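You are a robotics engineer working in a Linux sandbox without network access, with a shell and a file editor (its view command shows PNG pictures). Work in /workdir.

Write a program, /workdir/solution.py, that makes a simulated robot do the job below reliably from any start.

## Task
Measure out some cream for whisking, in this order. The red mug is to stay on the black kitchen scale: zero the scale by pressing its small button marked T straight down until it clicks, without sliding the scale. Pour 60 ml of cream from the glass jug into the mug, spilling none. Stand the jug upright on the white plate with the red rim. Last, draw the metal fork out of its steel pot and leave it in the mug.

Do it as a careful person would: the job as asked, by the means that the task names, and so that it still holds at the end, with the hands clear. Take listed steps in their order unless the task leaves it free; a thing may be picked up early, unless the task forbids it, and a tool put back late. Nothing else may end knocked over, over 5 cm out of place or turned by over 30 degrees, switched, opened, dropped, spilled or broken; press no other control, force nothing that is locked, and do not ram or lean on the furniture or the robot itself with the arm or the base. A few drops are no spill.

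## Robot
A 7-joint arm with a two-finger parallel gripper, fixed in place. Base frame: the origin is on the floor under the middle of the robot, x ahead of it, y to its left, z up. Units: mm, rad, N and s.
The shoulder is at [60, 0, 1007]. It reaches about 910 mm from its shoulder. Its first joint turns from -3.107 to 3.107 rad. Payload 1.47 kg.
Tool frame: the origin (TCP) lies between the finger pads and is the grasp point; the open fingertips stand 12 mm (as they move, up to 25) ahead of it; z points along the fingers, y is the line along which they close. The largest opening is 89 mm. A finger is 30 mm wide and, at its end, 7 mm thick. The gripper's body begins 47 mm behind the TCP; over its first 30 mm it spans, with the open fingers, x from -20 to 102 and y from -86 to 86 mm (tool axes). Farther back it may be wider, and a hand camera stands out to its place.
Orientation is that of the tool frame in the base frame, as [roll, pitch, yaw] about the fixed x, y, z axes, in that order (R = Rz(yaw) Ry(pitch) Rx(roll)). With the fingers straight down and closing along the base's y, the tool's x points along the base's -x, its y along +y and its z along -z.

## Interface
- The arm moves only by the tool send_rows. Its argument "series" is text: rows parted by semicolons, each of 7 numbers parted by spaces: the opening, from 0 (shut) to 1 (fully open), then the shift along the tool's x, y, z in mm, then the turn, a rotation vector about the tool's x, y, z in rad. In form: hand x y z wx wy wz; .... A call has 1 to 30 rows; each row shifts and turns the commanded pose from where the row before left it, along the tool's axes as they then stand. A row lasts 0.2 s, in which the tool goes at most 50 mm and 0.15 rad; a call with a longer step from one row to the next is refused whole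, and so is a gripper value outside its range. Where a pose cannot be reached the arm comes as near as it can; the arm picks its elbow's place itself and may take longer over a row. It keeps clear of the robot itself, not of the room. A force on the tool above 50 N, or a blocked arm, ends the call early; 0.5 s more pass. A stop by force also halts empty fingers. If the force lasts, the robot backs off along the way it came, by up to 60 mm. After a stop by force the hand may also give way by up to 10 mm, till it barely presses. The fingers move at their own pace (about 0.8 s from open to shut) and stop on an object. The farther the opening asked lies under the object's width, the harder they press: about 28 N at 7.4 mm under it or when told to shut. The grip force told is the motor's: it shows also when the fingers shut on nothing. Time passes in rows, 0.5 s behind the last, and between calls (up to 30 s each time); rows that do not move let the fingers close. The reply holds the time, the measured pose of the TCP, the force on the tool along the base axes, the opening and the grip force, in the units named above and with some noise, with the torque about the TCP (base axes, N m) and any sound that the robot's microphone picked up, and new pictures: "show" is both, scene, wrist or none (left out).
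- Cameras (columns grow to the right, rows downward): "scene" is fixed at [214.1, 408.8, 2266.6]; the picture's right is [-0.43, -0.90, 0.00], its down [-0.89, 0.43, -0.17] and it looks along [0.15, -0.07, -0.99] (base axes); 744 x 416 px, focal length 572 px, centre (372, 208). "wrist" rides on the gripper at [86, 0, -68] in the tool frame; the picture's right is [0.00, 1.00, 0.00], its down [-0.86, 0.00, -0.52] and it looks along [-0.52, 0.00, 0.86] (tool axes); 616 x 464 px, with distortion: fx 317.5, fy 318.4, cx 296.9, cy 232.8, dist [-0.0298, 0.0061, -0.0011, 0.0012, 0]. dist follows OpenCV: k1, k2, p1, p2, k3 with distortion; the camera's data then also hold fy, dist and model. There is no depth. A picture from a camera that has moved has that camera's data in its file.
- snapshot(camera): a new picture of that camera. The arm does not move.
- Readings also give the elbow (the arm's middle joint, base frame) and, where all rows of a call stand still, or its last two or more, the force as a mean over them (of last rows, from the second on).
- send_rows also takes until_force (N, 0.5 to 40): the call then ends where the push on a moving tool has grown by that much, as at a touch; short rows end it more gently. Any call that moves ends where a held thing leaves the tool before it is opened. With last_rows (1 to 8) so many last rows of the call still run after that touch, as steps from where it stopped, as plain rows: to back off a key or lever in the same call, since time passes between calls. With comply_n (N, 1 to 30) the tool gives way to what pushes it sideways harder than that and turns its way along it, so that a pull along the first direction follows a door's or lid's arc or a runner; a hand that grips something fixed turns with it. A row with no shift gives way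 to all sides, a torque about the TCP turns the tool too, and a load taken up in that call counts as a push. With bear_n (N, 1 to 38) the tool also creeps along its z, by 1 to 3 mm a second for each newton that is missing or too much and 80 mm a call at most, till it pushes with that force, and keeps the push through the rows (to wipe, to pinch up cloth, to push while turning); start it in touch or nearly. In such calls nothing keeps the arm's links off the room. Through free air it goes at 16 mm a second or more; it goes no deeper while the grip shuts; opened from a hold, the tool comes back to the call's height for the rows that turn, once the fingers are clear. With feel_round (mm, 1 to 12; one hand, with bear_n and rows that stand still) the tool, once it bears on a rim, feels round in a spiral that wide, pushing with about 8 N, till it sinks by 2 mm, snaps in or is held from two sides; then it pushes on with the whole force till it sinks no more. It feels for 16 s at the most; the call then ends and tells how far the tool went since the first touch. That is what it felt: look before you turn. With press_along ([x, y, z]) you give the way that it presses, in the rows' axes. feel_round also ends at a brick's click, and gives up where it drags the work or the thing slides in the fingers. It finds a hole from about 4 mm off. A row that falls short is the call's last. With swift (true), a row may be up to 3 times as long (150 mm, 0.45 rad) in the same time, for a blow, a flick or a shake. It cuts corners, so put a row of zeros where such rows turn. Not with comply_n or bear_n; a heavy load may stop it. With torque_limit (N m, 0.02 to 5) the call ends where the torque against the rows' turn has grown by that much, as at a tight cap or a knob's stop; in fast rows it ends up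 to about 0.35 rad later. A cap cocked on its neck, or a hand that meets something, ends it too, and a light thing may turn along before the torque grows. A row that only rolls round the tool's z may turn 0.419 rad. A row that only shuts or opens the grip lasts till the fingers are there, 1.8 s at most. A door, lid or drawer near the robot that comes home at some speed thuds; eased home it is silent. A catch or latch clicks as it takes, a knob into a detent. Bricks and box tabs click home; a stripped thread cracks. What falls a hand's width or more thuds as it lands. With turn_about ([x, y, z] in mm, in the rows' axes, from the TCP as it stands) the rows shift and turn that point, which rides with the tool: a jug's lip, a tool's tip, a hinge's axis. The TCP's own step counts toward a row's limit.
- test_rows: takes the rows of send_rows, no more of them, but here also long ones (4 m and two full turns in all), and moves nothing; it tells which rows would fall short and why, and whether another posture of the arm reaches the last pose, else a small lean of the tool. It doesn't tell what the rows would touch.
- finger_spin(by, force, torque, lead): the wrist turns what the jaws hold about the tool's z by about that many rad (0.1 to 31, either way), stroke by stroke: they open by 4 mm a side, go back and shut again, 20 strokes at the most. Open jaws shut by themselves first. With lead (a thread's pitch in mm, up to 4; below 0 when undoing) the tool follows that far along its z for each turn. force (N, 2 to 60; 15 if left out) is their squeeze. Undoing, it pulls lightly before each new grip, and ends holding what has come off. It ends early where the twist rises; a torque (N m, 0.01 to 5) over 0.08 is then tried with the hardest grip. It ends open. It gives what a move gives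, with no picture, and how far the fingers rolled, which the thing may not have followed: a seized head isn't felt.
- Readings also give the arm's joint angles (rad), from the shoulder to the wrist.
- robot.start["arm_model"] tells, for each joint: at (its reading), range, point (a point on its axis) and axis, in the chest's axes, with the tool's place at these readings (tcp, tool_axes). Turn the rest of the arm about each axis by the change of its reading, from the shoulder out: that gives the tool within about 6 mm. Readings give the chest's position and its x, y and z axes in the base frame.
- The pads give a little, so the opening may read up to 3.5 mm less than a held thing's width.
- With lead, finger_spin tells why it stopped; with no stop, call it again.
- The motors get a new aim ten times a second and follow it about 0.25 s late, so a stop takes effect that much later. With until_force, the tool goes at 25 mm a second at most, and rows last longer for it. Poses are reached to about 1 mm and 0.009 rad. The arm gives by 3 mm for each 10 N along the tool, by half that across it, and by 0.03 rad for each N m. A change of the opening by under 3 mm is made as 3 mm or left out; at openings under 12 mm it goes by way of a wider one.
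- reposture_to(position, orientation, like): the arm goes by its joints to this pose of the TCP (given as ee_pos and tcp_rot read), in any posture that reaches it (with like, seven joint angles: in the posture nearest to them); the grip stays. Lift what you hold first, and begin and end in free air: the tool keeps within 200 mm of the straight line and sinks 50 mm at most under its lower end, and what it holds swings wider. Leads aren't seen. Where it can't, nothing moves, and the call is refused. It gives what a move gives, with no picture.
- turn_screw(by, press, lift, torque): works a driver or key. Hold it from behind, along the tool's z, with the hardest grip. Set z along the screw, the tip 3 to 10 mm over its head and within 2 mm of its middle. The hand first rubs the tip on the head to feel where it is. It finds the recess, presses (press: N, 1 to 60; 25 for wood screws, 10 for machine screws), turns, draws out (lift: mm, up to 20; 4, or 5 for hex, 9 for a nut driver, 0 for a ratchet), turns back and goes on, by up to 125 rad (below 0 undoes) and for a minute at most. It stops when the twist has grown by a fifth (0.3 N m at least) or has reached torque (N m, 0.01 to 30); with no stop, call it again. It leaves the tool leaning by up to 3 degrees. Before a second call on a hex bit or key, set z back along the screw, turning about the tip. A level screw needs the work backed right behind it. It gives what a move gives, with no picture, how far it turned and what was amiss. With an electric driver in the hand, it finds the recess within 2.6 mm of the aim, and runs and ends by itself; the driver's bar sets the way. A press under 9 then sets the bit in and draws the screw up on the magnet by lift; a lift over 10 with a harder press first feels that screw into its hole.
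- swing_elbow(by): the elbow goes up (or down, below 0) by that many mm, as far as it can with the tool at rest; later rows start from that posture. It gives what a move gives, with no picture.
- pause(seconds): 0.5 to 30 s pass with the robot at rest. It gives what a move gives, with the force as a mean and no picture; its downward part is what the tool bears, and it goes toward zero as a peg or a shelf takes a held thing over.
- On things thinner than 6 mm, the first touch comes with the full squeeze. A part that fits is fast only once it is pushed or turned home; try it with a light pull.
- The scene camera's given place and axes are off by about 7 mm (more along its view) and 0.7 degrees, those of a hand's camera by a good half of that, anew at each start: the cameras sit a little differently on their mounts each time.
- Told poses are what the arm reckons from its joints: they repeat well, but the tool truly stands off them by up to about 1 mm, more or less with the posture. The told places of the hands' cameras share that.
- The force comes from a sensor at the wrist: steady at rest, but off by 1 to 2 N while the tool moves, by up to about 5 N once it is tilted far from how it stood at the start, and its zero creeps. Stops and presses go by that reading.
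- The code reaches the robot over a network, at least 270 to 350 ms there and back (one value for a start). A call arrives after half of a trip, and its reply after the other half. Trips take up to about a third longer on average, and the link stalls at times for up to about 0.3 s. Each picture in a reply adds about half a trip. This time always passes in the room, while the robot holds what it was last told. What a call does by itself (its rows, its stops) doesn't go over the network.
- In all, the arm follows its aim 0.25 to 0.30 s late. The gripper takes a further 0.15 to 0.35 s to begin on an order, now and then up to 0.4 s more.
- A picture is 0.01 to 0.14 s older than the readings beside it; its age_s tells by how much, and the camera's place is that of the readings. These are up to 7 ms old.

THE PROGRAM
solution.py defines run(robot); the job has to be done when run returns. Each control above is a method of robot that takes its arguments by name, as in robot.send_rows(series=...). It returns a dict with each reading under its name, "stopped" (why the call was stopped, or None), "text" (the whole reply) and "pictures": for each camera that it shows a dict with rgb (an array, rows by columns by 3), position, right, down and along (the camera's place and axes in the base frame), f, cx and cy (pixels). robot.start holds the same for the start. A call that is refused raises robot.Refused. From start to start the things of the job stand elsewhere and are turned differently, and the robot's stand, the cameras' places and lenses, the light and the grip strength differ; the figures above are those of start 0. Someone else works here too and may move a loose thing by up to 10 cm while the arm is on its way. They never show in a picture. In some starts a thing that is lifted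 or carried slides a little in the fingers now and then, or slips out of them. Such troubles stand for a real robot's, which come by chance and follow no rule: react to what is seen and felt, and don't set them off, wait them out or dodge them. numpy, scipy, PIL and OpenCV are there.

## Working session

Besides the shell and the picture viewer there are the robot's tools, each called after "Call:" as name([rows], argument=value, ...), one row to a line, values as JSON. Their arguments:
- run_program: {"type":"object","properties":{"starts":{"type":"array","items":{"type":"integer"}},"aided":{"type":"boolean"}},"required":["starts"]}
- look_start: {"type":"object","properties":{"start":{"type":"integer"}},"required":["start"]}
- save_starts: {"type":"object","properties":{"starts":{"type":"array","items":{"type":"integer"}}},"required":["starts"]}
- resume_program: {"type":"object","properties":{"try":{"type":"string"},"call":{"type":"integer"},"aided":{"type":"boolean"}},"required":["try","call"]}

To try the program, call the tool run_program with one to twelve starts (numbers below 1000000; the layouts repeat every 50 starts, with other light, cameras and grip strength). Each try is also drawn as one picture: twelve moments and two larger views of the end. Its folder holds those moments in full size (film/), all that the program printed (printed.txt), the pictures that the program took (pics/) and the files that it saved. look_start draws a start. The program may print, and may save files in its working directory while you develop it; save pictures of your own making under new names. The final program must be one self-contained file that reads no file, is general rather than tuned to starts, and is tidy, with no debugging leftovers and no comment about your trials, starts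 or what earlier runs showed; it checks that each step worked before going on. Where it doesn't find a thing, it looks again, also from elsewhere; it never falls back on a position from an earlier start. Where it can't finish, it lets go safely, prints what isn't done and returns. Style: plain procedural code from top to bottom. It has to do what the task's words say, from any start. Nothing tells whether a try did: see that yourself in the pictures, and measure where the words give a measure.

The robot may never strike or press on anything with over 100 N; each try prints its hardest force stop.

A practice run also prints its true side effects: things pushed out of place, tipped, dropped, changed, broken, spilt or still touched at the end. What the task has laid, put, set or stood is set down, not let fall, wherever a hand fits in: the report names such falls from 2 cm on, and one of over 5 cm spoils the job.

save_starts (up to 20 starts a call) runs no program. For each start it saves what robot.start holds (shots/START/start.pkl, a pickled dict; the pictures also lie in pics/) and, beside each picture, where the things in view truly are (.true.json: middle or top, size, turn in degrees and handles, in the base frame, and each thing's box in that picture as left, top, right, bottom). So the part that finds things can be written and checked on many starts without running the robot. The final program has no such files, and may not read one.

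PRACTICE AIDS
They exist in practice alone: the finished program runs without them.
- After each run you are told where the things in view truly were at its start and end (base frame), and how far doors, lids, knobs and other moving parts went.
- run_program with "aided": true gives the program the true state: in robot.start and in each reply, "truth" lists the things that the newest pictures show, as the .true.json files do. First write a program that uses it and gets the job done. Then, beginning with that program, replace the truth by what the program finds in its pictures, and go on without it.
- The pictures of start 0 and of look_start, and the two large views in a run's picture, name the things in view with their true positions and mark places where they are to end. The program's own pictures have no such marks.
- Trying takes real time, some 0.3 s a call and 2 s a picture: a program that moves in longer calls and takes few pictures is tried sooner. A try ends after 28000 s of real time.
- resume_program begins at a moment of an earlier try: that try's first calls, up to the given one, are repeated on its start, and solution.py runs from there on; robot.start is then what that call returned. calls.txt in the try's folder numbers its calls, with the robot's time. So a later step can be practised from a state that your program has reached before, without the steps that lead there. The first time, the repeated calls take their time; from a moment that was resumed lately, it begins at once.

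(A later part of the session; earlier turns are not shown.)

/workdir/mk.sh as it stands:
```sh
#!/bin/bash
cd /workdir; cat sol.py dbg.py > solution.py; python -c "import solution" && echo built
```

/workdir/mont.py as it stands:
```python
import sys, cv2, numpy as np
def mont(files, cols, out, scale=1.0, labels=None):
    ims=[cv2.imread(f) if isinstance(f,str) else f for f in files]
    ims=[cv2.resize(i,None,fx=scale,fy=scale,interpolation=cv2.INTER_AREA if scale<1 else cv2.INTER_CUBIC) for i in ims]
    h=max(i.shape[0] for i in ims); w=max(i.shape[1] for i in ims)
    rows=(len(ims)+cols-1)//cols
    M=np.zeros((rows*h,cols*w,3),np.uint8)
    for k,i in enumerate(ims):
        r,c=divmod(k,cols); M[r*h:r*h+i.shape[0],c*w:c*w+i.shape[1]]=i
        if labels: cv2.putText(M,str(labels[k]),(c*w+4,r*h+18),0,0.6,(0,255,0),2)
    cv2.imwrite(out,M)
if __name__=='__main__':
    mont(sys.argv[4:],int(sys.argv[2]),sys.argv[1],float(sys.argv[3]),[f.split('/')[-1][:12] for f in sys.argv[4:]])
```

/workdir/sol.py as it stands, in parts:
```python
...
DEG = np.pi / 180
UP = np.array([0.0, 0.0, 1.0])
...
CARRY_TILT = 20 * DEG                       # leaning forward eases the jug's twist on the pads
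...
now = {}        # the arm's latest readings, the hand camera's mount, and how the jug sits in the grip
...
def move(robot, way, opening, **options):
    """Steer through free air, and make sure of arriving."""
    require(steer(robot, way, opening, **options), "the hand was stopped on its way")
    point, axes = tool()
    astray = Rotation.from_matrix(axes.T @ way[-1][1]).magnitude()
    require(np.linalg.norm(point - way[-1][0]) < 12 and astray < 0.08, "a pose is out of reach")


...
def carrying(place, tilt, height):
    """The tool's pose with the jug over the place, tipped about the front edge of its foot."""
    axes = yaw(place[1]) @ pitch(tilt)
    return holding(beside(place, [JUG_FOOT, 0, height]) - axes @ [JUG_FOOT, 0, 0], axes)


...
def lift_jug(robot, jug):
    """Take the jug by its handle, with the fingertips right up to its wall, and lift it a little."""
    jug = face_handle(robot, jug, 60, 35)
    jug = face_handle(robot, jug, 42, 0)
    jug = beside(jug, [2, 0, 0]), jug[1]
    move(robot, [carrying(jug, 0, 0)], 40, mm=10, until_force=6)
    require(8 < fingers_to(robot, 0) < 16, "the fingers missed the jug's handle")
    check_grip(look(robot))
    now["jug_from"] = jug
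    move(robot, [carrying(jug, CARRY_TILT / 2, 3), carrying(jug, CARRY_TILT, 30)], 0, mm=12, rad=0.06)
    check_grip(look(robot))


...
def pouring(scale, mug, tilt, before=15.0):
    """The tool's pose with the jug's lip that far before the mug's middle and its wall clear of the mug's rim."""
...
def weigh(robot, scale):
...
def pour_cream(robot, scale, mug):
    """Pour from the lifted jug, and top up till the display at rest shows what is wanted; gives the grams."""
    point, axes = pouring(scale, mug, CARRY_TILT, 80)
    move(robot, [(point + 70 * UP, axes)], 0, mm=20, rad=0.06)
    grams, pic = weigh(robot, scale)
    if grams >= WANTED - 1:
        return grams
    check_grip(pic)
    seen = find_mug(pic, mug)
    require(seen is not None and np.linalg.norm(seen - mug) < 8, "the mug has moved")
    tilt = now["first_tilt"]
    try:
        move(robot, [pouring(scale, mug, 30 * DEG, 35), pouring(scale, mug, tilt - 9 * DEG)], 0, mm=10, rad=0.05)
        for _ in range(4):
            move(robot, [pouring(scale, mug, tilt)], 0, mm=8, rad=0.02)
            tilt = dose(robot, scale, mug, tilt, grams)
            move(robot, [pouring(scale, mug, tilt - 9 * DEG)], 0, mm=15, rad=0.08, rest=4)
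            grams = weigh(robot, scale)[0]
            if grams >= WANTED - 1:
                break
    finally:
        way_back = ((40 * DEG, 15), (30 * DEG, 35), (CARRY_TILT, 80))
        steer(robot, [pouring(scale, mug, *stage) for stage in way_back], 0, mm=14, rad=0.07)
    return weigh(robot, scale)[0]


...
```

Call:
run_program(starts=[0,1,3,16,24,25,26,8,14,22,4,11], aided=true)

```text
start 0: the program ran to its end; ended at 70 s after 43 calls; force stops 0; side effects: none; picture: runs/026_start0/film.png
truly, at the start (base frame, mm): kitchen scale tare button middle [374.0, 240.0, 889.0], slid to -0.0 (shut 0.0, open 2.0); cream jug middle [313.0, 547.0, 935.0], turned -37.0 degrees; mug middle [422.0, 365.0, 934.0], turned 45.0 degrees; dessert plate middle [621.0, 225.0, 882.0], turned -1.0 degrees; fork middle [516.0, 578.0, 964.0], turned -101.0 degrees; kitchen scale middle [396.0, 339.0, 879.0], turned -45.0 degrees
truly, at the end (base frame, mm): kitchen scale tare button middle [374.0, 240.0, 889.0], slid to -0.0 (shut 0.0, open 2.0); cream jug middle [253.0, 455.0, 935.0], turned -158.0 degrees; mug middle [422.0, 365.0, 934.0], turned 45.0 degrees; dessert plate middle [621.0, 225.0, 882.0], turned -1.0 degrees; fork middle [516.0, 578.0, 964.0], turned -101.0 degrees; kitchen scale middle [396.0, 339.0, 879.0], turned -45.0 degrees; utensil pot middle [516.0, 587.0, 945.0], turned -45.0 degrees; wooden spoon middle [597.0, 478.0, 1028.0], turned -16.0 degrees; utensil pot middle [587.0, 488.0, 955.0], turned -45.0 degrees; wooden spatula middle [603.0, 518.0, 1029.0], turned 65.0 degrees
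truly, parts that move: kitchen scale tare button slides from 0 (shut) to 2 (open) mm: -0 at the start, -0 to -0 on the way, -0 at the end
tilt 0.0 H 75.0 slip [ 0.2  0.2  1.  -0.7] force [0.4, 0.1, -7.1]

start 1: the program ran to its end; ended at 76 s after 44 calls; force stops 0; side effects: cream jug was dropped, not set down; picture: runs/026_start1/film.png
truly, at the start (base frame, mm): kitchen scale tare button middle [409.0, 204.0, 889.0], slid to -0.0 (shut 0.0, open 2.0); cream jug middle [207.0, 372.0, 935.0], turned 6.0 degrees; mug middle [458.0, 330.0, 934.0], turned 45.0 degrees; dessert plate middle [674.0, 225.0, 882.0], turned -134.0 degrees; fork middle [551.0, 543.0, 964.0], turned -101.0 degrees; kitchen scale middle [431.0, 304.0, 879.0], turned -45.0 degrees
truly, at the end (base frame, mm): kitchen scale tare button middle [409.0, 204.0, 889.0], slid to -0.0 (shut 0.0, open 2.0); cream jug middle [288.0, 415.0, 935.0], turned -159.0 degrees; mug middle [458.0, 330.0, 934.0], turned 45.0 degrees; dessert plate middle [674.0, 225.0, 882.0], turned -134.0 degrees; fork middle [551.0, 543.0, 964.0], turned -101.0 degrees; kitchen scale middle [431.0, 304.0, 879.0], turned -45.0 degrees; utensil pot middle [552.0, 551.0, 945.0], turned -45.0 degrees; wooden spoon middle [633.0, 442.0, 1028.0], turned -16.0 degrees; utensil pot middle [622.0, 452.0, 955.0], turned -45.0 degrees; wooden spatula middle [638.0, 482.0, 1029.0], turned 65.0 degrees
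truly, parts that move: kitchen scale tare button slides from 0 (shut) to 2 (open) mm: -0 at the start, -0 to -0 on the way, -0 at the end; dishwasher program dial turns from 0 (shut) to 240 (open) degrees: 0 at the start, 0 to 0 on the way, 0 at the end
tilt 0.0 H 75.0 slip [ 1.4  0.2 -3.4 -1.1] force [-0.1, -0.2, -6.0]

start 3: the program crashed; ended at 61 s after 38 calls; force stops 0; side effects: cream jug is still touched; picture: runs/026_start3/film.png
truly, at the start (base frame, mm): kitchen scale tare button middle [374.0, 169.0, 889.0], slid to -0.0 (shut 0.0, open 2.0); cream jug middle [323.0, 505.0, 935.0], turned -79.0 degrees; mug middle [422.0, 295.0, 934.0], turned 45.0 degrees; dessert plate middle [506.0, 56.0, 882.0], turned 58.0 degrees; fork middle [516.0, 508.0, 964.0], turned -101.0 degrees; kitchen scale middle [396.0, 269.0, 879.0], turned -45.0 degrees; wooden spoon middle [597.0, 407.0, 1028.0], turned -16.0 degrees; copper saucepan middle [544.0, 615.0, 1422.0], turned -135.0 degrees; wooden spatula middle [603.0, 447.0, 1029.0], turned 65.0 degrees
truly, at the end (base frame, mm): kitchen scale tare button middle [374.0, 169.0, 889.0], slid to -0.0 (shut 0.0, open 2.0); cream jug middle [256.0, 388.0, 939.0], turned -161.0 degrees; mug middle [422.0, 295.0, 934.0], turned 45.0 degrees; dessert plate middle [506.0, 56.0, 882.0], turned 58.0 degrees; fork middle [516.0, 508.0, 964.0], turned -101.0 degrees; kitchen scale middle [396.0, 269.0, 879.0], turned -45.0 degrees; utensil pot middle [516.0, 516.0, 945.0], turned -45.0 degrees; utensil pot middle [587.0, 417.0, 955.0], turned -45.0 degrees; wooden spoon middle [597.0, 407.0, 1028.0], turned -16.0 degrees; wooden spatula middle [603.0, 447.0, 1029.0], turned 65.0 degrees
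truly, parts that move: kitchen scale tare button slides from 0 (shut) to 2 (open) mm: -0 at the start, -0 to -0 on the way, -0 at the end
Traceback (most recent call last):
  File "solution.py", line 1162, in run
    try: _run(_Robot(robot))
         ~~~~^^^^^^^^^^^^^^^
  File "solution.py", line 1100, in run
    take_jug(robot,scale,find_jug(robot,scale))
    ~~~~~~~~^^^^^^^^^^^^^^^^^^^^^^^^^^^^^^^^^^^
  File "solution.py", line 1125, in w
    r=fn(*a,**k); out=_s(r); return r
  File "solution.py", line 664, in take_jug
    lift_jug(robot, jug)
    ~~~~~~~~^^^^^^^^^^^^
  File "solution.py", line 1125, in w
    r=fn(*a,**k); out=_s(r); return r
  File "solution.py", line 646, in lift_jug
    check_grip(look(robot))
    ~~~~~~~~~~^^^^^^^^^^^^^
  File "solution.py", line 622, in check_grip
    require(now["slip"][2] > -7 and now["slip"][3] < 9 * DEG, "the jug has slid in the fingers")
    ~~~~~~~^^^^^^^^^^^^^^^^^^^^^^^^^^^^^^^^^^^^^^^^^^^^^^^^^^^^^^^^^^^^^^^^^^^^^^^^^^^^^^^^^^^^^
  File "solution.py", line 63, in require
    raise Trouble(complaint)
<run_path>.Trouble: the jug has slid in the fingers

start 16: the program ran to its end; ended at 70 s after 43 calls; force stops 0; side effects: none; picture: runs/026_start16/film.png
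truly, at the start (base frame, mm): kitchen scale tare button middle [339.0, 204.0, 889.0], slid to -0.0 (shut 0.0, open 2.0); cream jug middle [195.0, 357.0, 935.0], turned 48.0 degrees; mug middle [387.0, 330.0, 934.0], turned 45.0 degrees; dessert plate middle [511.0, 67.0, 882.0], turned 24.0 degrees; fork middle [480.0, 543.0, 964.0], turned -101.0 degrees; kitchen scale middle [361.0, 304.0, 879.0], turned -45.0 degrees
truly, at the end (base frame, mm): kitchen scale tare button middle [339.0, 204.0, 889.0], slid to -0.0 (shut 0.0, open 2.0); cream jug middle [208.0, 409.0, 935.0], turned -158.0 degrees; mug middle [387.0, 330.0, 934.0], turned 45.0 degrees; dessert plate middle [511.0, 67.0, 882.0], turned 24.0 degrees; fork middle [480.0, 543.0, 964.0], turned -101.0 degrees; kitchen scale middle [361.0, 304.0, 879.0], turned -45.0 degrees; utensil pot middle [481.0, 551.0, 945.0], turned -45.0 degrees; wooden spoon middle [562.0, 442.0, 1028.0], turned -16.0 degrees; utensil pot middle [552.0, 452.0, 955.0], turned -45.0 degrees; wooden spatula middle [567.0, 482.0, 1029.0], turned 65.0 degrees
truly, parts that move: kitchen scale tare button slides from 0 (shut) to 2 (open) mm: -0 at the start, -0 to -0 on the way, -0 at the end
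tilt 0.0 H 75.0 slip [ 0.3 -0.9  0.6 -0.1] force [-0.6, 0.5, -6.5]

start 24: the program ran to its end; ended at 70 s after 43 calls; force stops 0; side effects: cream jug was dropped, not set down; picture: runs/026_start24/film.png
truly, at the start (base frame, mm): kitchen scale tare button middle [384.0, -45.0, 889.0], slid to -0.0 (shut 0.0, open 2.0); cream jug middle [577.0, 198.0, 935.0], turned -127.0 degrees; mug middle [507.0, 10.0, 934.0], turned 0.0 degrees; dessert plate middle [585.0, -268.0, 882.0], turned 22.0 degrees; fork middle [723.0, 94.0, 964.0], turned -146.0 degrees; kitchen scale middle [470.0, 10.0, 879.0], turned -90.0 degrees
truly, at the end (base frame, mm): kitchen scale tare button middle [384.0, -45.0, 889.0], slid to -0.0 (shut 0.0, open 2.0); cream jug middle [449.0, 198.0, 935.0], turned 155.0 degrees; mug middle [507.0, 10.0, 934.0], turned 0.0 degrees; dessert plate middle [585.0, -268.0, 882.0], turned 22.0 degrees; fork middle [723.0, 94.0, 964.0], turned -146.0 degrees; kitchen scale middle [470.0, 10.0, 879.0], turned -90.0 degrees; utensil pot middle [730.0, 100.0, 945.0], turned -90.0 degrees; wooden spoon middle [710.0, -34.0, 1028.0], turned -61.0 degrees; utensil pot middle [710.0, -20.0, 955.0], turned -90.0 degrees; wooden spatula middle [742.0, -10.0, 1029.0], turned 20.0 degrees
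truly, parts that move: kitchen scale tare button slides from 0 (shut) to 2 (open) mm: -0 at the start, -0 to -0 on the way, -0 at the end
tilt 0.0 H 75.0 slip [ 0.3 -0.2  0.8 -0.2] force [0.3, -0.3, -5.5]

start 25: the program ran to its end; ended at 66 s after 43 calls; force stops 0; side effects: cream jug tipped; spilled 242 ml or g; spilled 242 ml, and the words allow no drop; something was spilt; picture: runs/026_start25/film.png
truly, at the start (base frame, mm): kitchen scale tare button middle [409.0, 275.0, 889.0], slid to -0.0 (shut 0.0, open 2.0); cream jug middle [308.0, 629.0, 935.0], turned -131.0 degrees; mug middle [458.0, 401.0, 934.0], turned 45.0 degrees; dessert plate middle [694.0, 302.0, 882.0], turned 62.0 degrees; fork middle [551.0, 613.0, 964.0], turned -101.0 degrees; kitchen scale middle [431.0, 375.0, 879.0], turned -45.0 degrees
truly, at the end (base frame, mm): kitchen scale tare button middle [409.0, 275.0, 889.0], slid to -0.0 (shut 0.0, open 2.0); cream jug middle [216.0, 503.0, 904.0], turned -99.0 degrees; mug middle [458.0, 401.0, 934.0], turned 45.0 degrees; dessert plate middle [694.0, 302.0, 882.0], turned 62.0 degrees; fork middle [551.0, 613.0, 964.0], turned -101.0 degrees; kitchen scale middle [431.0, 375.0, 879.0], turned -45.0 degrees; utensil pot middle [552.0, 622.0, 945.0], turned -45.0 degrees; wooden spoon middle [633.0, 513.0, 1028.0], turned -16.0 degrees; utensil pot middle [622.0, 523.0, 955.0], turned -45.0 degrees; wooden spatula middle [638.0, 553.0, 1029.0], turned 65.0 degrees
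truly, parts that move: kitchen scale tare button slides from 0 (shut) to 2 (open) mm: -0 at the start, -0 to -0 on the way, -0 at the end
tilt 0.0 H 100.0 slip [ 0.6 -0.1 -1.3 -0.5] force [0.3, 0.3, -5.9]

start 26: the program ran to its end; ended at 74 s after 43 calls; force stops 0; side effects: cream jug tipped; spilled 279 ml or g; spilled 279 ml, and the words allow no drop; cream jug was dropped, not set down; something was spilt; picture: runs/026_start26/film.png
truly, at the start (base frame, mm): kitchen scale tare button middle [339.0, 275.0, 889.0], slid to -0.0 (shut 0.0, open 2.0); cream jug middle [136.0, 471.0, 935.0], turned 58.0 degrees; mug middle [387.0, 401.0, 934.0], turned 45.0 degrees; dessert plate middle [581.0, 233.0, 882.0], turned -63.0 degrees; fork middle [480.0, 613.0, 964.0], turned -101.0 degrees; kitchen scale middle [361.0, 375.0, 879.0], turned -45.0 degrees; wooden spoon middle [562.0, 513.0, 1028.0], turned -16.0 degrees
truly, at the end (base frame, mm): kitchen scale tare button middle [339.0, 275.0, 889.0], slid to -0.0 (shut 0.0, open 2.0); cream jug middle [166.0, 420.0, 904.0], turned 141.0 degrees; mug middle [387.0, 401.0, 934.0], turned 45.0 degrees; dessert plate middle [581.0, 233.0, 882.0], turned -63.0 degrees; fork middle [480.0, 613.0, 964.0], turned -101.0 degrees; kitchen scale middle [361.0, 375.0, 879.0], turned -45.0 degrees; utensil pot middle [481.0, 622.0, 945.0], turned -45.0 degrees; wooden spoon middle [562.0, 513.0, 1028.0], turned -16.0 degrees; utensil pot middle [552.0, 523.0, 955.0], turned -45.0 degrees; wooden spatula middle [567.0, 553.0, 1029.0], turned 65.0 degrees
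truly, parts that move: kitchen scale tare button slides from 0 (shut) to 2 (open) mm: -0 at the start, -0 to -0 on the way, -0 at the end
tilt 0.0 H 100.0 slip [ 0.9 -0.3 -0.5 -0.3] force [0.3, 0.3, -6.2]

start 8: the program ran to its end; ended at 69 s after 43 calls; force stops 0; side effects: cream jug is still touched; picture: runs/026_start8/film.png
truly, at the start (base frame, mm): kitchen scale tare button middle [339.0, 275.0, 889.0], slid to -0.0 (shut 0.0, open 2.0); cream jug middle [223.0, 490.0, 935.0], turned -53.0 degrees; mug middle [387.0, 401.0, 934.0], turned 45.0 degrees; dessert plate middle [535.0, 146.0, 882.0], turned 26.0 degrees; fork middle [480.0, 613.0, 964.0], turned -101.0 degrees; kitchen scale middle [361.0, 375.0, 879.0], turned -45.0 degrees
truly, at the end (base frame, mm): kitchen scale tare button middle [339.0, 275.0, 889.0], slid to -0.0 (shut 0.0, open 2.0); cream jug middle [211.0, 488.0, 935.0], turned -159.0 degrees; mug middle [387.0, 401.0, 934.0], turned 45.0 degrees; dessert plate middle [535.0, 146.0, 882.0], turned 26.0 degrees; fork middle [480.0, 613.0, 964.0], turned -101.0 degrees; kitchen scale middle [361.0, 375.0, 879.0], turned -45.0 degrees; utensil pot middle [481.0, 622.0, 945.0], turned -45.0 degrees; utensil pot middle [552.0, 523.0, 955.0], turned -45.0 degrees; wooden spoon middle [562.0, 513.0, 1028.0], turned -16.0 degrees; wooden spatula middle [567.0, 553.0, 1029.0], turned 65.0 degrees
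truly, parts that move: kitchen scale tare button slides from 0 (shut) to 2 (open) mm: -0 at the start, -0 to -0 on the way, -0 at the end
tilt 0.0 H 50.0 slip [ 0.3 -0.8  1.2 -0.5] force [0.6, 0.3, -5.0]

start 14: the program crashed; ended at 59 s after 38 calls; force stops 0; side effects: cream jug is still touched; picture: runs/026_start14/film.png
truly, at the start (base frame, mm): kitchen scale tare button middle [409.0, 275.0, 889.0], slid to -0.0 (shut 0.0, open 2.0); cream jug middle [348.0, 506.0, 935.0], turned -130.0 degrees; mug middle [458.0, 401.0, 934.0], turned 45.0 degrees; dessert plate middle [584.0, 177.0, 882.0], turned 37.0 degrees; fork middle [551.0, 613.0, 964.0], turned -101.0 degrees; kitchen scale middle [431.0, 375.0, 879.0], turned -45.0 degrees
truly, at the end (base frame, mm): kitchen scale tare button middle [409.0, 275.0, 889.0], slid to -0.0 (shut 0.0, open 2.0); cream jug middle [299.0, 494.0, 949.0], turned -161.0 degrees; mug middle [458.0, 401.0, 934.0], turned 45.0 degrees; dessert plate middle [584.0, 177.0, 882.0], turned 37.0 degrees; fork middle [551.0, 613.0, 964.0], turned -101.0 degrees; kitchen scale middle [431.0, 375.0, 879.0], turned -45.0 degrees; utensil pot middle [552.0, 622.0, 945.0], turned -45.0 degrees; utensil pot middle [622.0, 523.0, 955.0], turned -45.0 degrees; wooden spoon middle [633.0, 513.0, 1028.0], turned -16.0 degrees; wooden spatula middle [638.0, 553.0, 1029.0], turned 65.0 degrees
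truly, parts that move: kitchen scale tare button slides from 0 (shut) to 2 (open) mm: -0 at the start, -0 to -0 on the way, -0 at the end
Traceback (most recent call last):
  File "solution.py", line 1162, in run
    try: _run(_Robot(robot))
         ~~~~^^^^^^^^^^^^^^^
  File "solution.py", line 1100, in run
    take_jug(robot,scale,find_jug(robot,scale))
    ~~~~~~~~^^^^^^^^^^^^^^^^^^^^^^^^^^^^^^^^^^^
  File "solution.py", line 1125, in w
    r=fn(*a,**k); out=_s(r); return r
  File "solution.py", line 664, in take_jug
    lift_jug(robot, jug)
    ~~~~~~~~^^^^^^^^^^^^
  File "solution.py", line 1125, in w
    r=fn(*a,**k); out=_s(r); return r
  File "solution.py", line 646, in lift_jug
    check_grip(look(robot))
    ~~~~~~~~~~^^^^^^^^^^^^^
  File "solution.py", line 622, in check_grip
    require(now["slip"][2] > -7 and now["slip"][3] < 9 * DEG, "the jug has slid in the fingers")
    ~~~~~~~^^^^^^^^^^^^^^^^^^^^^^^^^^^^^^^^^^^^^^^^^^^^^^^^^^^^^^^^^^^^^^^^^^^^^^^^^^^^^^^^^^^^^
  File "solution.py", line 63, in require
    raise Trouble(complaint)
<run_path>.Trouble: the jug has slid in the fingers

start 22: the program ran to its end; ended at 70 s after 43 calls; force stops 0; side effects: spilled 3 ml or g; spilled 3 ml, and the words allow no drop; something was spilt; picture: runs/026_start22/film.png
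truly, at the start (base frame, mm): kitchen scale tare button middle [374.0, 240.0, 889.0], slid to -0.0 (shut 0.0, open 2.0); cream jug middle [267.0, 570.0, 935.0], turned -180.0 degrees; mug middle [422.0, 366.0, 934.0], turned 45.0 degrees; dessert plate middle [476.0, 95.0, 882.0], turned -45.0 degrees; fork middle [516.0, 578.0, 964.0], turned -101.0 degrees; kitchen scale middle [396.0, 339.0, 879.0], turned -45.0 degrees
truly, at the end (base frame, mm): kitchen scale tare button middle [374.0, 240.0, 889.0], slid to -0.0 (shut 0.0, open 2.0); cream jug middle [251.0, 453.0, 935.0], turned -168.0 degrees; mug middle [422.0, 366.0, 934.0], turned 45.0 degrees; dessert plate middle [476.0, 95.0, 882.0], turned -45.0 degrees; fork middle [516.0, 578.0, 964.0], turned -101.0 degrees; kitchen scale middle [396.0, 339.0, 879.0], turned -45.0 degrees; utensil pot middle [516.0, 587.0, 945.0], turned -45.0 degrees; wooden spoon middle [597.0, 478.0, 1028.0], turned -16.0 degrees; utensil pot middle [587.0, 488.0, 955.0], turned -45.0 degrees; wooden spatula middle [603.0, 518.0, 1029.0], turned 65.0 degrees; copper saucepan middle [544.0, 686.0, 1422.0], turned -135.0 degrees
truly, parts that move: kitchen scale tare button slides from 0 (shut) to 2 (open) mm: -0 at the start, -0 to -0 on the way, -0 at the end
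tilt 20.0 H 75.0 slip [ 0.3  0.  -0.6 -0.7] force [0.5, 0.0, -5.5]

start 4: the program crashed; ended at 65 s after 38 calls; force stops 0; side effects: cream jug is still touched; picture: runs/026_start4/film.png
truly, at the start (base frame, mm): kitchen scale tare button middle [409.0, 275.0, 889.0], slid to -0.0 (shut 0.0, open 2.0); cream jug middle [282.0, 603.0, 935.0], turned 75.0 degrees; mug middle [458.0, 401.0, 934.0], turned 45.0 degrees; dessert plate middle [603.0, 166.0, 882.0], turned 167.0 degrees; fork middle [551.0, 613.0, 964.0], turned -101.0 degrees; kitchen scale middle [431.0, 375.0, 879.0], turned -45.0 degrees
truly, at the end (base frame, mm): kitchen scale tare button middle [409.0, 275.0, 889.0], slid to -0.0 (shut 0.0, open 2.0); cream jug middle [306.0, 496.0, 954.0], turned -165.0 degrees; mug middle [458.0, 401.0, 934.0], turned 45.0 degrees; dessert plate middle [603.0, 166.0, 882.0], turned 167.0 degrees; fork middle [551.0, 613.0, 964.0], turned -101.0 degrees; kitchen scale middle [431.0, 375.0, 879.0], turned -45.0 degrees; utensil pot middle [552.0, 622.0, 945.0], turned -45.0 degrees; wooden spoon middle [633.0, 513.0, 1028.0], turned -16.0 degrees; utensil pot middle [622.0, 523.0, 955.0], turned -45.0 degrees; wooden spatula middle [638.0, 553.0, 1029.0], turned 65.0 degrees
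truly, parts that move: kitchen scale tare button slides from 0 (shut) to 2 (open) mm: -0 at the start, -0 to -0 on the way, -0 at the end
Traceback (most recent call last):
  File "solution.py", line 1162, in run
    try: _run(_Robot(robot))
         ~~~~^^^^^^^^^^^^^^^
  File "solution.py", line 1100, in run
    take_jug(robot,scale,find_jug(robot,scale))
    ~~~~~~~~^^^^^^^^^^^^^^^^^^^^^^^^^^^^^^^^^^^
  File "solution.py", line 1125, in w
    r=fn(*a,**k); out=_s(r); return r
  File "solution.py", line 664, in take_jug
    lift_jug(robot, jug)
    ~~~~~~~~^^^^^^^^^^^^
  File "solution.py", line 1125, in w
    r=fn(*a,**k); out=_s(r); return r
  File "solution.py", line 646, in lift_jug
    check_grip(look(robot))
    ~~~~~~~~~~^^^^^^^^^^^^^
  File "solution.py", line 622, in check_grip
    require(now["slip"][2] > -7 and now["slip"][3] < 9 * DEG, "the jug has slid in the fingers")
    ~~~~~~~^^^^^^^^^^^^^^^^^^^^^^^^^^^^^^^^^^^^^^^^^^^^^^^^^^^^^^^^^^^^^^^^^^^^^^^^^^^^^^^^^^^^^
  File "solution.py", line 63, in require
    raise Trouble(complaint)
<run_path>.Trouble: the jug has slid in the fingers

start 11: the program ran to its end; ended at 71 s after 43 calls; force stops 0; side effects: cream jug is still touched; picture: runs/026_start11/film.png
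truly, at the start (base frame, mm): kitchen scale tare button middle [374.0, 240.0, 889.0], slid to -0.0 (shut 0.0, open 2.0); cream jug middle [223.0, 482.0, 935.0], turned -76.0 degrees; mug middle [422.0, 366.0, 934.0], turned 45.0 degrees; dessert plate middle [559.0, 117.0, 882.0], turned -81.0 degrees; fork middle [516.0, 578.0, 964.0], turned -101.0 degrees; kitchen scale middle [396.0, 339.0, 879.0], turned -45.0 degrees
truly, at the end (base frame, mm): kitchen scale tare button middle [374.0, 240.0, 889.0], slid to -0.0 (shut 0.0, open 2.0); cream jug middle [257.0, 471.0, 946.0], turned -163.0 degrees; mug middle [422.0, 366.0, 934.0], turned 45.0 degrees; dessert plate middle [559.0, 117.0, 882.0], turned -81.0 degrees; fork middle [516.0, 578.0, 964.0], turned -101.0 degrees; kitchen scale middle [396.0, 339.0, 879.0], turned -45.0 degrees; utensil pot middle [516.0, 587.0, 945.0], turned -45.0 degrees; wooden spoon middle [597.0, 478.0, 1028.0], turned -16.0 degrees; utensil pot middle [587.0, 488.0, 955.0], turned -45.0 degrees; wooden spatula middle [603.0, 518.0, 1029.0], turned 65.0 degrees
truly, parts that move: kitchen scale tare button slides from 0 (shut) to 2 (open) mm: -0 at the start, -0 to -0 on the way, -0 at the end
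tilt 20.0 H 35.0 slip [ 0.8 -0.4 -0.5 -1.8] force [0.0, 0.3, -5.5]
```

```bash
cd /workdir && for s in 3 14 4 1; do echo == $s; grep "track_jug\|face_handle\|turn_jug" runs/026_start$s/dbg.txt | cut -c1-150; tail -n 4 runs/026_start$s/calls_dbg.txt | cut -d'[' -f1-4 | cut -c1-140; done; python - <<'E'
import glob
from mont import mont
F=lambda s:sorted(glob.glob('runs/026_start%d/pics/*_wrist.png'%s))
mont([F(3)[-2],F(14)[-2],F(4)[-2],F(3)[-1],F(14)[-1],F(4)[-1]],3,'tmp/m.png',0.7,[3,14,4,3,14,4])
E
```

```text
== 3
 turn_jug t41 p9 -> ([276.1, 389.5, 868.7],0.292) [0.44] 
  face_handle t50 p11 -> ([276.3, 395.4, 868.7],0.344) [0.61] 
  face_handle t52 p12 -> ([276.2, 396.1, 868.7],0.344) [0.57] 
  track_jug t58 p13 -> True slip [-0.2, -0.4, 1.3, -0.1] [0.64] 
  track_jug t60 p14 -> True slip [0.0, -0.6, -19.9, 3.7] [0.28, 0.6] cpu3.3
32 send_rows 52.1 [174.3, 359.9, 991.5] [-0.1, 0.0, 0.1] [-0.04, 0.03, 0.01] 39.6 0.1 
34 send_rows 55.5 [209.8, 372.1, 967.5] [0.3, 0.2, -0.2] [-0.06, 0.02, -0.02] 39.6 0.0 
35 send_rows 58.2 [209.2, 372.1, 967.9] [-1.9, 1.1, 1.5] [-0.05, 0.01, 0.08] 11.6 28.2 
37 send_rows 60.4 [209.9, 372.6, 995.2] [0.1, 0.6, -3.1] [-0.02, 0.1, 0.01] 12.0 27.5 
== 14
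 turn_jug t37 p9 -> ([313.5, 495.3, 869.7],0.293) [0.47] 
  face_handle t48 p11 -> ([311.9, 499.0, 869.7],0.328) [0.59] 
  face_handle t50 p12 -> ([311.2, 499.1, 869.7],0.328) [0.52] 
  track_jug t55 p13 -> True slip [-0.0, 0.3, 0.7, 0.3] [0.56] 
  track_jug t58 p14 -> True slip [0.6, 0.1, -21.3, 2.8] [0.22, 0.64] cpu3.4
32 send_rows 49.5 [209.1, 464.2, 992.8] [2.2, -2.0, -1.7] [0.23, 0.0, 0.32] 40.0 0.0 
34 send_rows 52.8 [244.7, 476.5, 968.3] [2.3, -1.8, -1.7] [0.22, 0.0, 0.31] 40.0 0.1 
35 send_rows 55.3 [244.4, 476.6, 968.9] [1.3, -1.9, 0.2] [0.32, -0.09, 0.41] 11.5 27.0 
37 send_rows 58.0 [261.9, 481.6, 1013.7] [3.1, -1.8, -6.0] [0.16, 0.41, 0.28] 12.0 27.1 
== 4
 turn_jug t42 p9 -> ([313.0, 495.2, 869.8],0.286) [0.41] 
  face_handle t53 p11 -> ([311.8, 495.5, 869.8],0.251) [0.64] 
  face_handle t56 p12 -> ([311.6, 495.8, 869.8],0.251) [0.6] 
  track_jug t61 p13 -> True slip [0.1, -0.6, 0.5, 0.2] [0.62] 
  track_jug t64 p14 -> True slip [9.5, -0.7, -48.7, -5.9] [0.18, 0.66] cpu3.3
32 send_rows 55.5 [208.1, 468.9, 992.6] [2.1, -1.5, -0.2] [0.12, 0.21, 0.26] 39.7 0.1 
34 send_rows 58.8 [243.2, 478.3, 967.7] [2.0, -1.4, 0.3] [0.09, 0.25, 0.24] 39.7 0.0 
35 send_rows 60.9 [242.2, 478.3, 968.2] [-0.4, -1.2, 0.6] [0.1, 0.24, 0.3] 11.5 22.9 
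37 send_rows 64.0 [281.9, 489.6, 1033.3] [0.1, -1.2, 1.8] [0.17, 0.07, 0.13] 12.1 11.6 
== 1
 turn_jug t47 p9 -> ([312.8, 424.0, 868.8],-5.985) [0.6] 
  face_handle t57 p11 -> ([312.1, 424.9, 868.8],-5.967) [0.65] 
  face_handle t59 p12 -> ([311.5, 425.1, 868.8],-5.950) [0.64] 
  track_jug t64 p13 -> True slip [0.0, 0.7, -0.2, 0.3] [0.62] 
  track_jug t67 p14 -> True slip [0.2, 0.6, -0.5, 0.3] [0.6] 
track_jug t70 p15 -> True slip [1.4, 0.2, -3.4, -1.1] [0.56] 
38 send_rows 67.1 [245.6, 401.3, 995.8] [-0.7, -0.1, -6.6] [-0.07, 0.24, 0.0] 11.5 20.8 
40 send_rows 70.1 [244.2, 401.0, 1043.5] [-0.1, -0.2, -6.0] [-0.1, 0.34, 0.0] 11.5 21.5 
42 send_rows 72.8 [244.3, 401.1, 1043.5] [0.1, -0.3, -0.3] [0.03, -0.03, 0.02] 22.1 0.2 
43 pause 75.2 [244.3, 401.2, 1043.5] [0.1, 0.0, -0.2] [0.01, -0.02, -0.01] 22.1 0.1 
```

View /workdir/tmp/m.png

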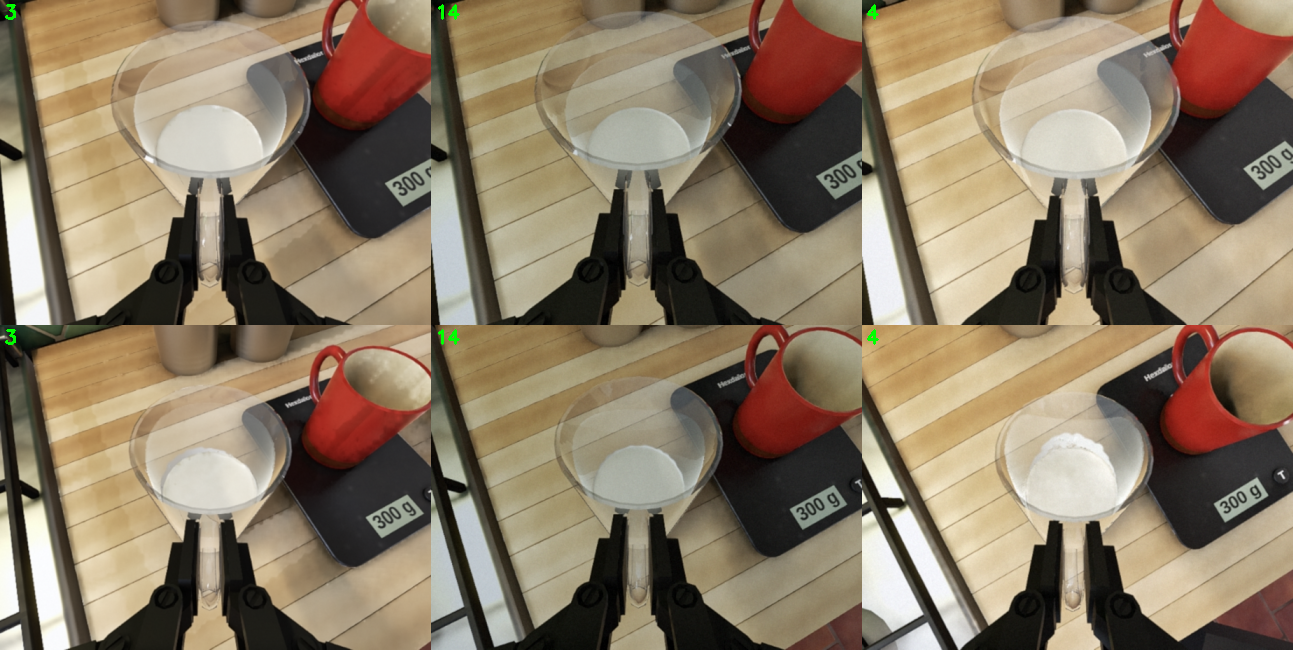

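```bash
cd /workdir && python - <<'E'
s=open('sol.py').read()
s=s.replace('''    move(robot, [carrying(jug, CARRY_TILT / 2, 3), carrying(jug, CARRY_TILT, 30)], 0, mm=12, rad=0.06)
''','''    move(robot, [carrying(jug, 0, 30)], 0, mm=10)
''')
s=s.replace('''    point, axes = pouring(scale, mug, CARRY_TILT, 80)
    move(robot, [(point + 70 * UP, axes)], 0, mm=20, rad=0.06)
    grams, pic = weigh(robot, scale)
''','''    move(robot, [carrying(now["jug_from"], 0, 90)], 0, mm=12)       # the display and the mug come into view
    grams, pic = weigh(robot, scale)
''')
s=s.replace('''    try:
        move(robot, [pouring(scale, mug, 30 * DEG, 35), pouring(scale, mug, tilt - 9 * DEG)], 0, mm=10, rad=0.05)
''','''    move(robot, [pouring(scale, mug, CARRY_TILT, 80)], 0, mm=14, rad=0.05)
    try:
        move(robot, [pouring(scale, mug, 30 * DEG, 35), pouring(scale, mug, tilt - 9 * DEG)], 0, mm=10, rad=0.05)
''')
open('sol.py','w').write(s)
E
./mk.sh
```

```text
built
```

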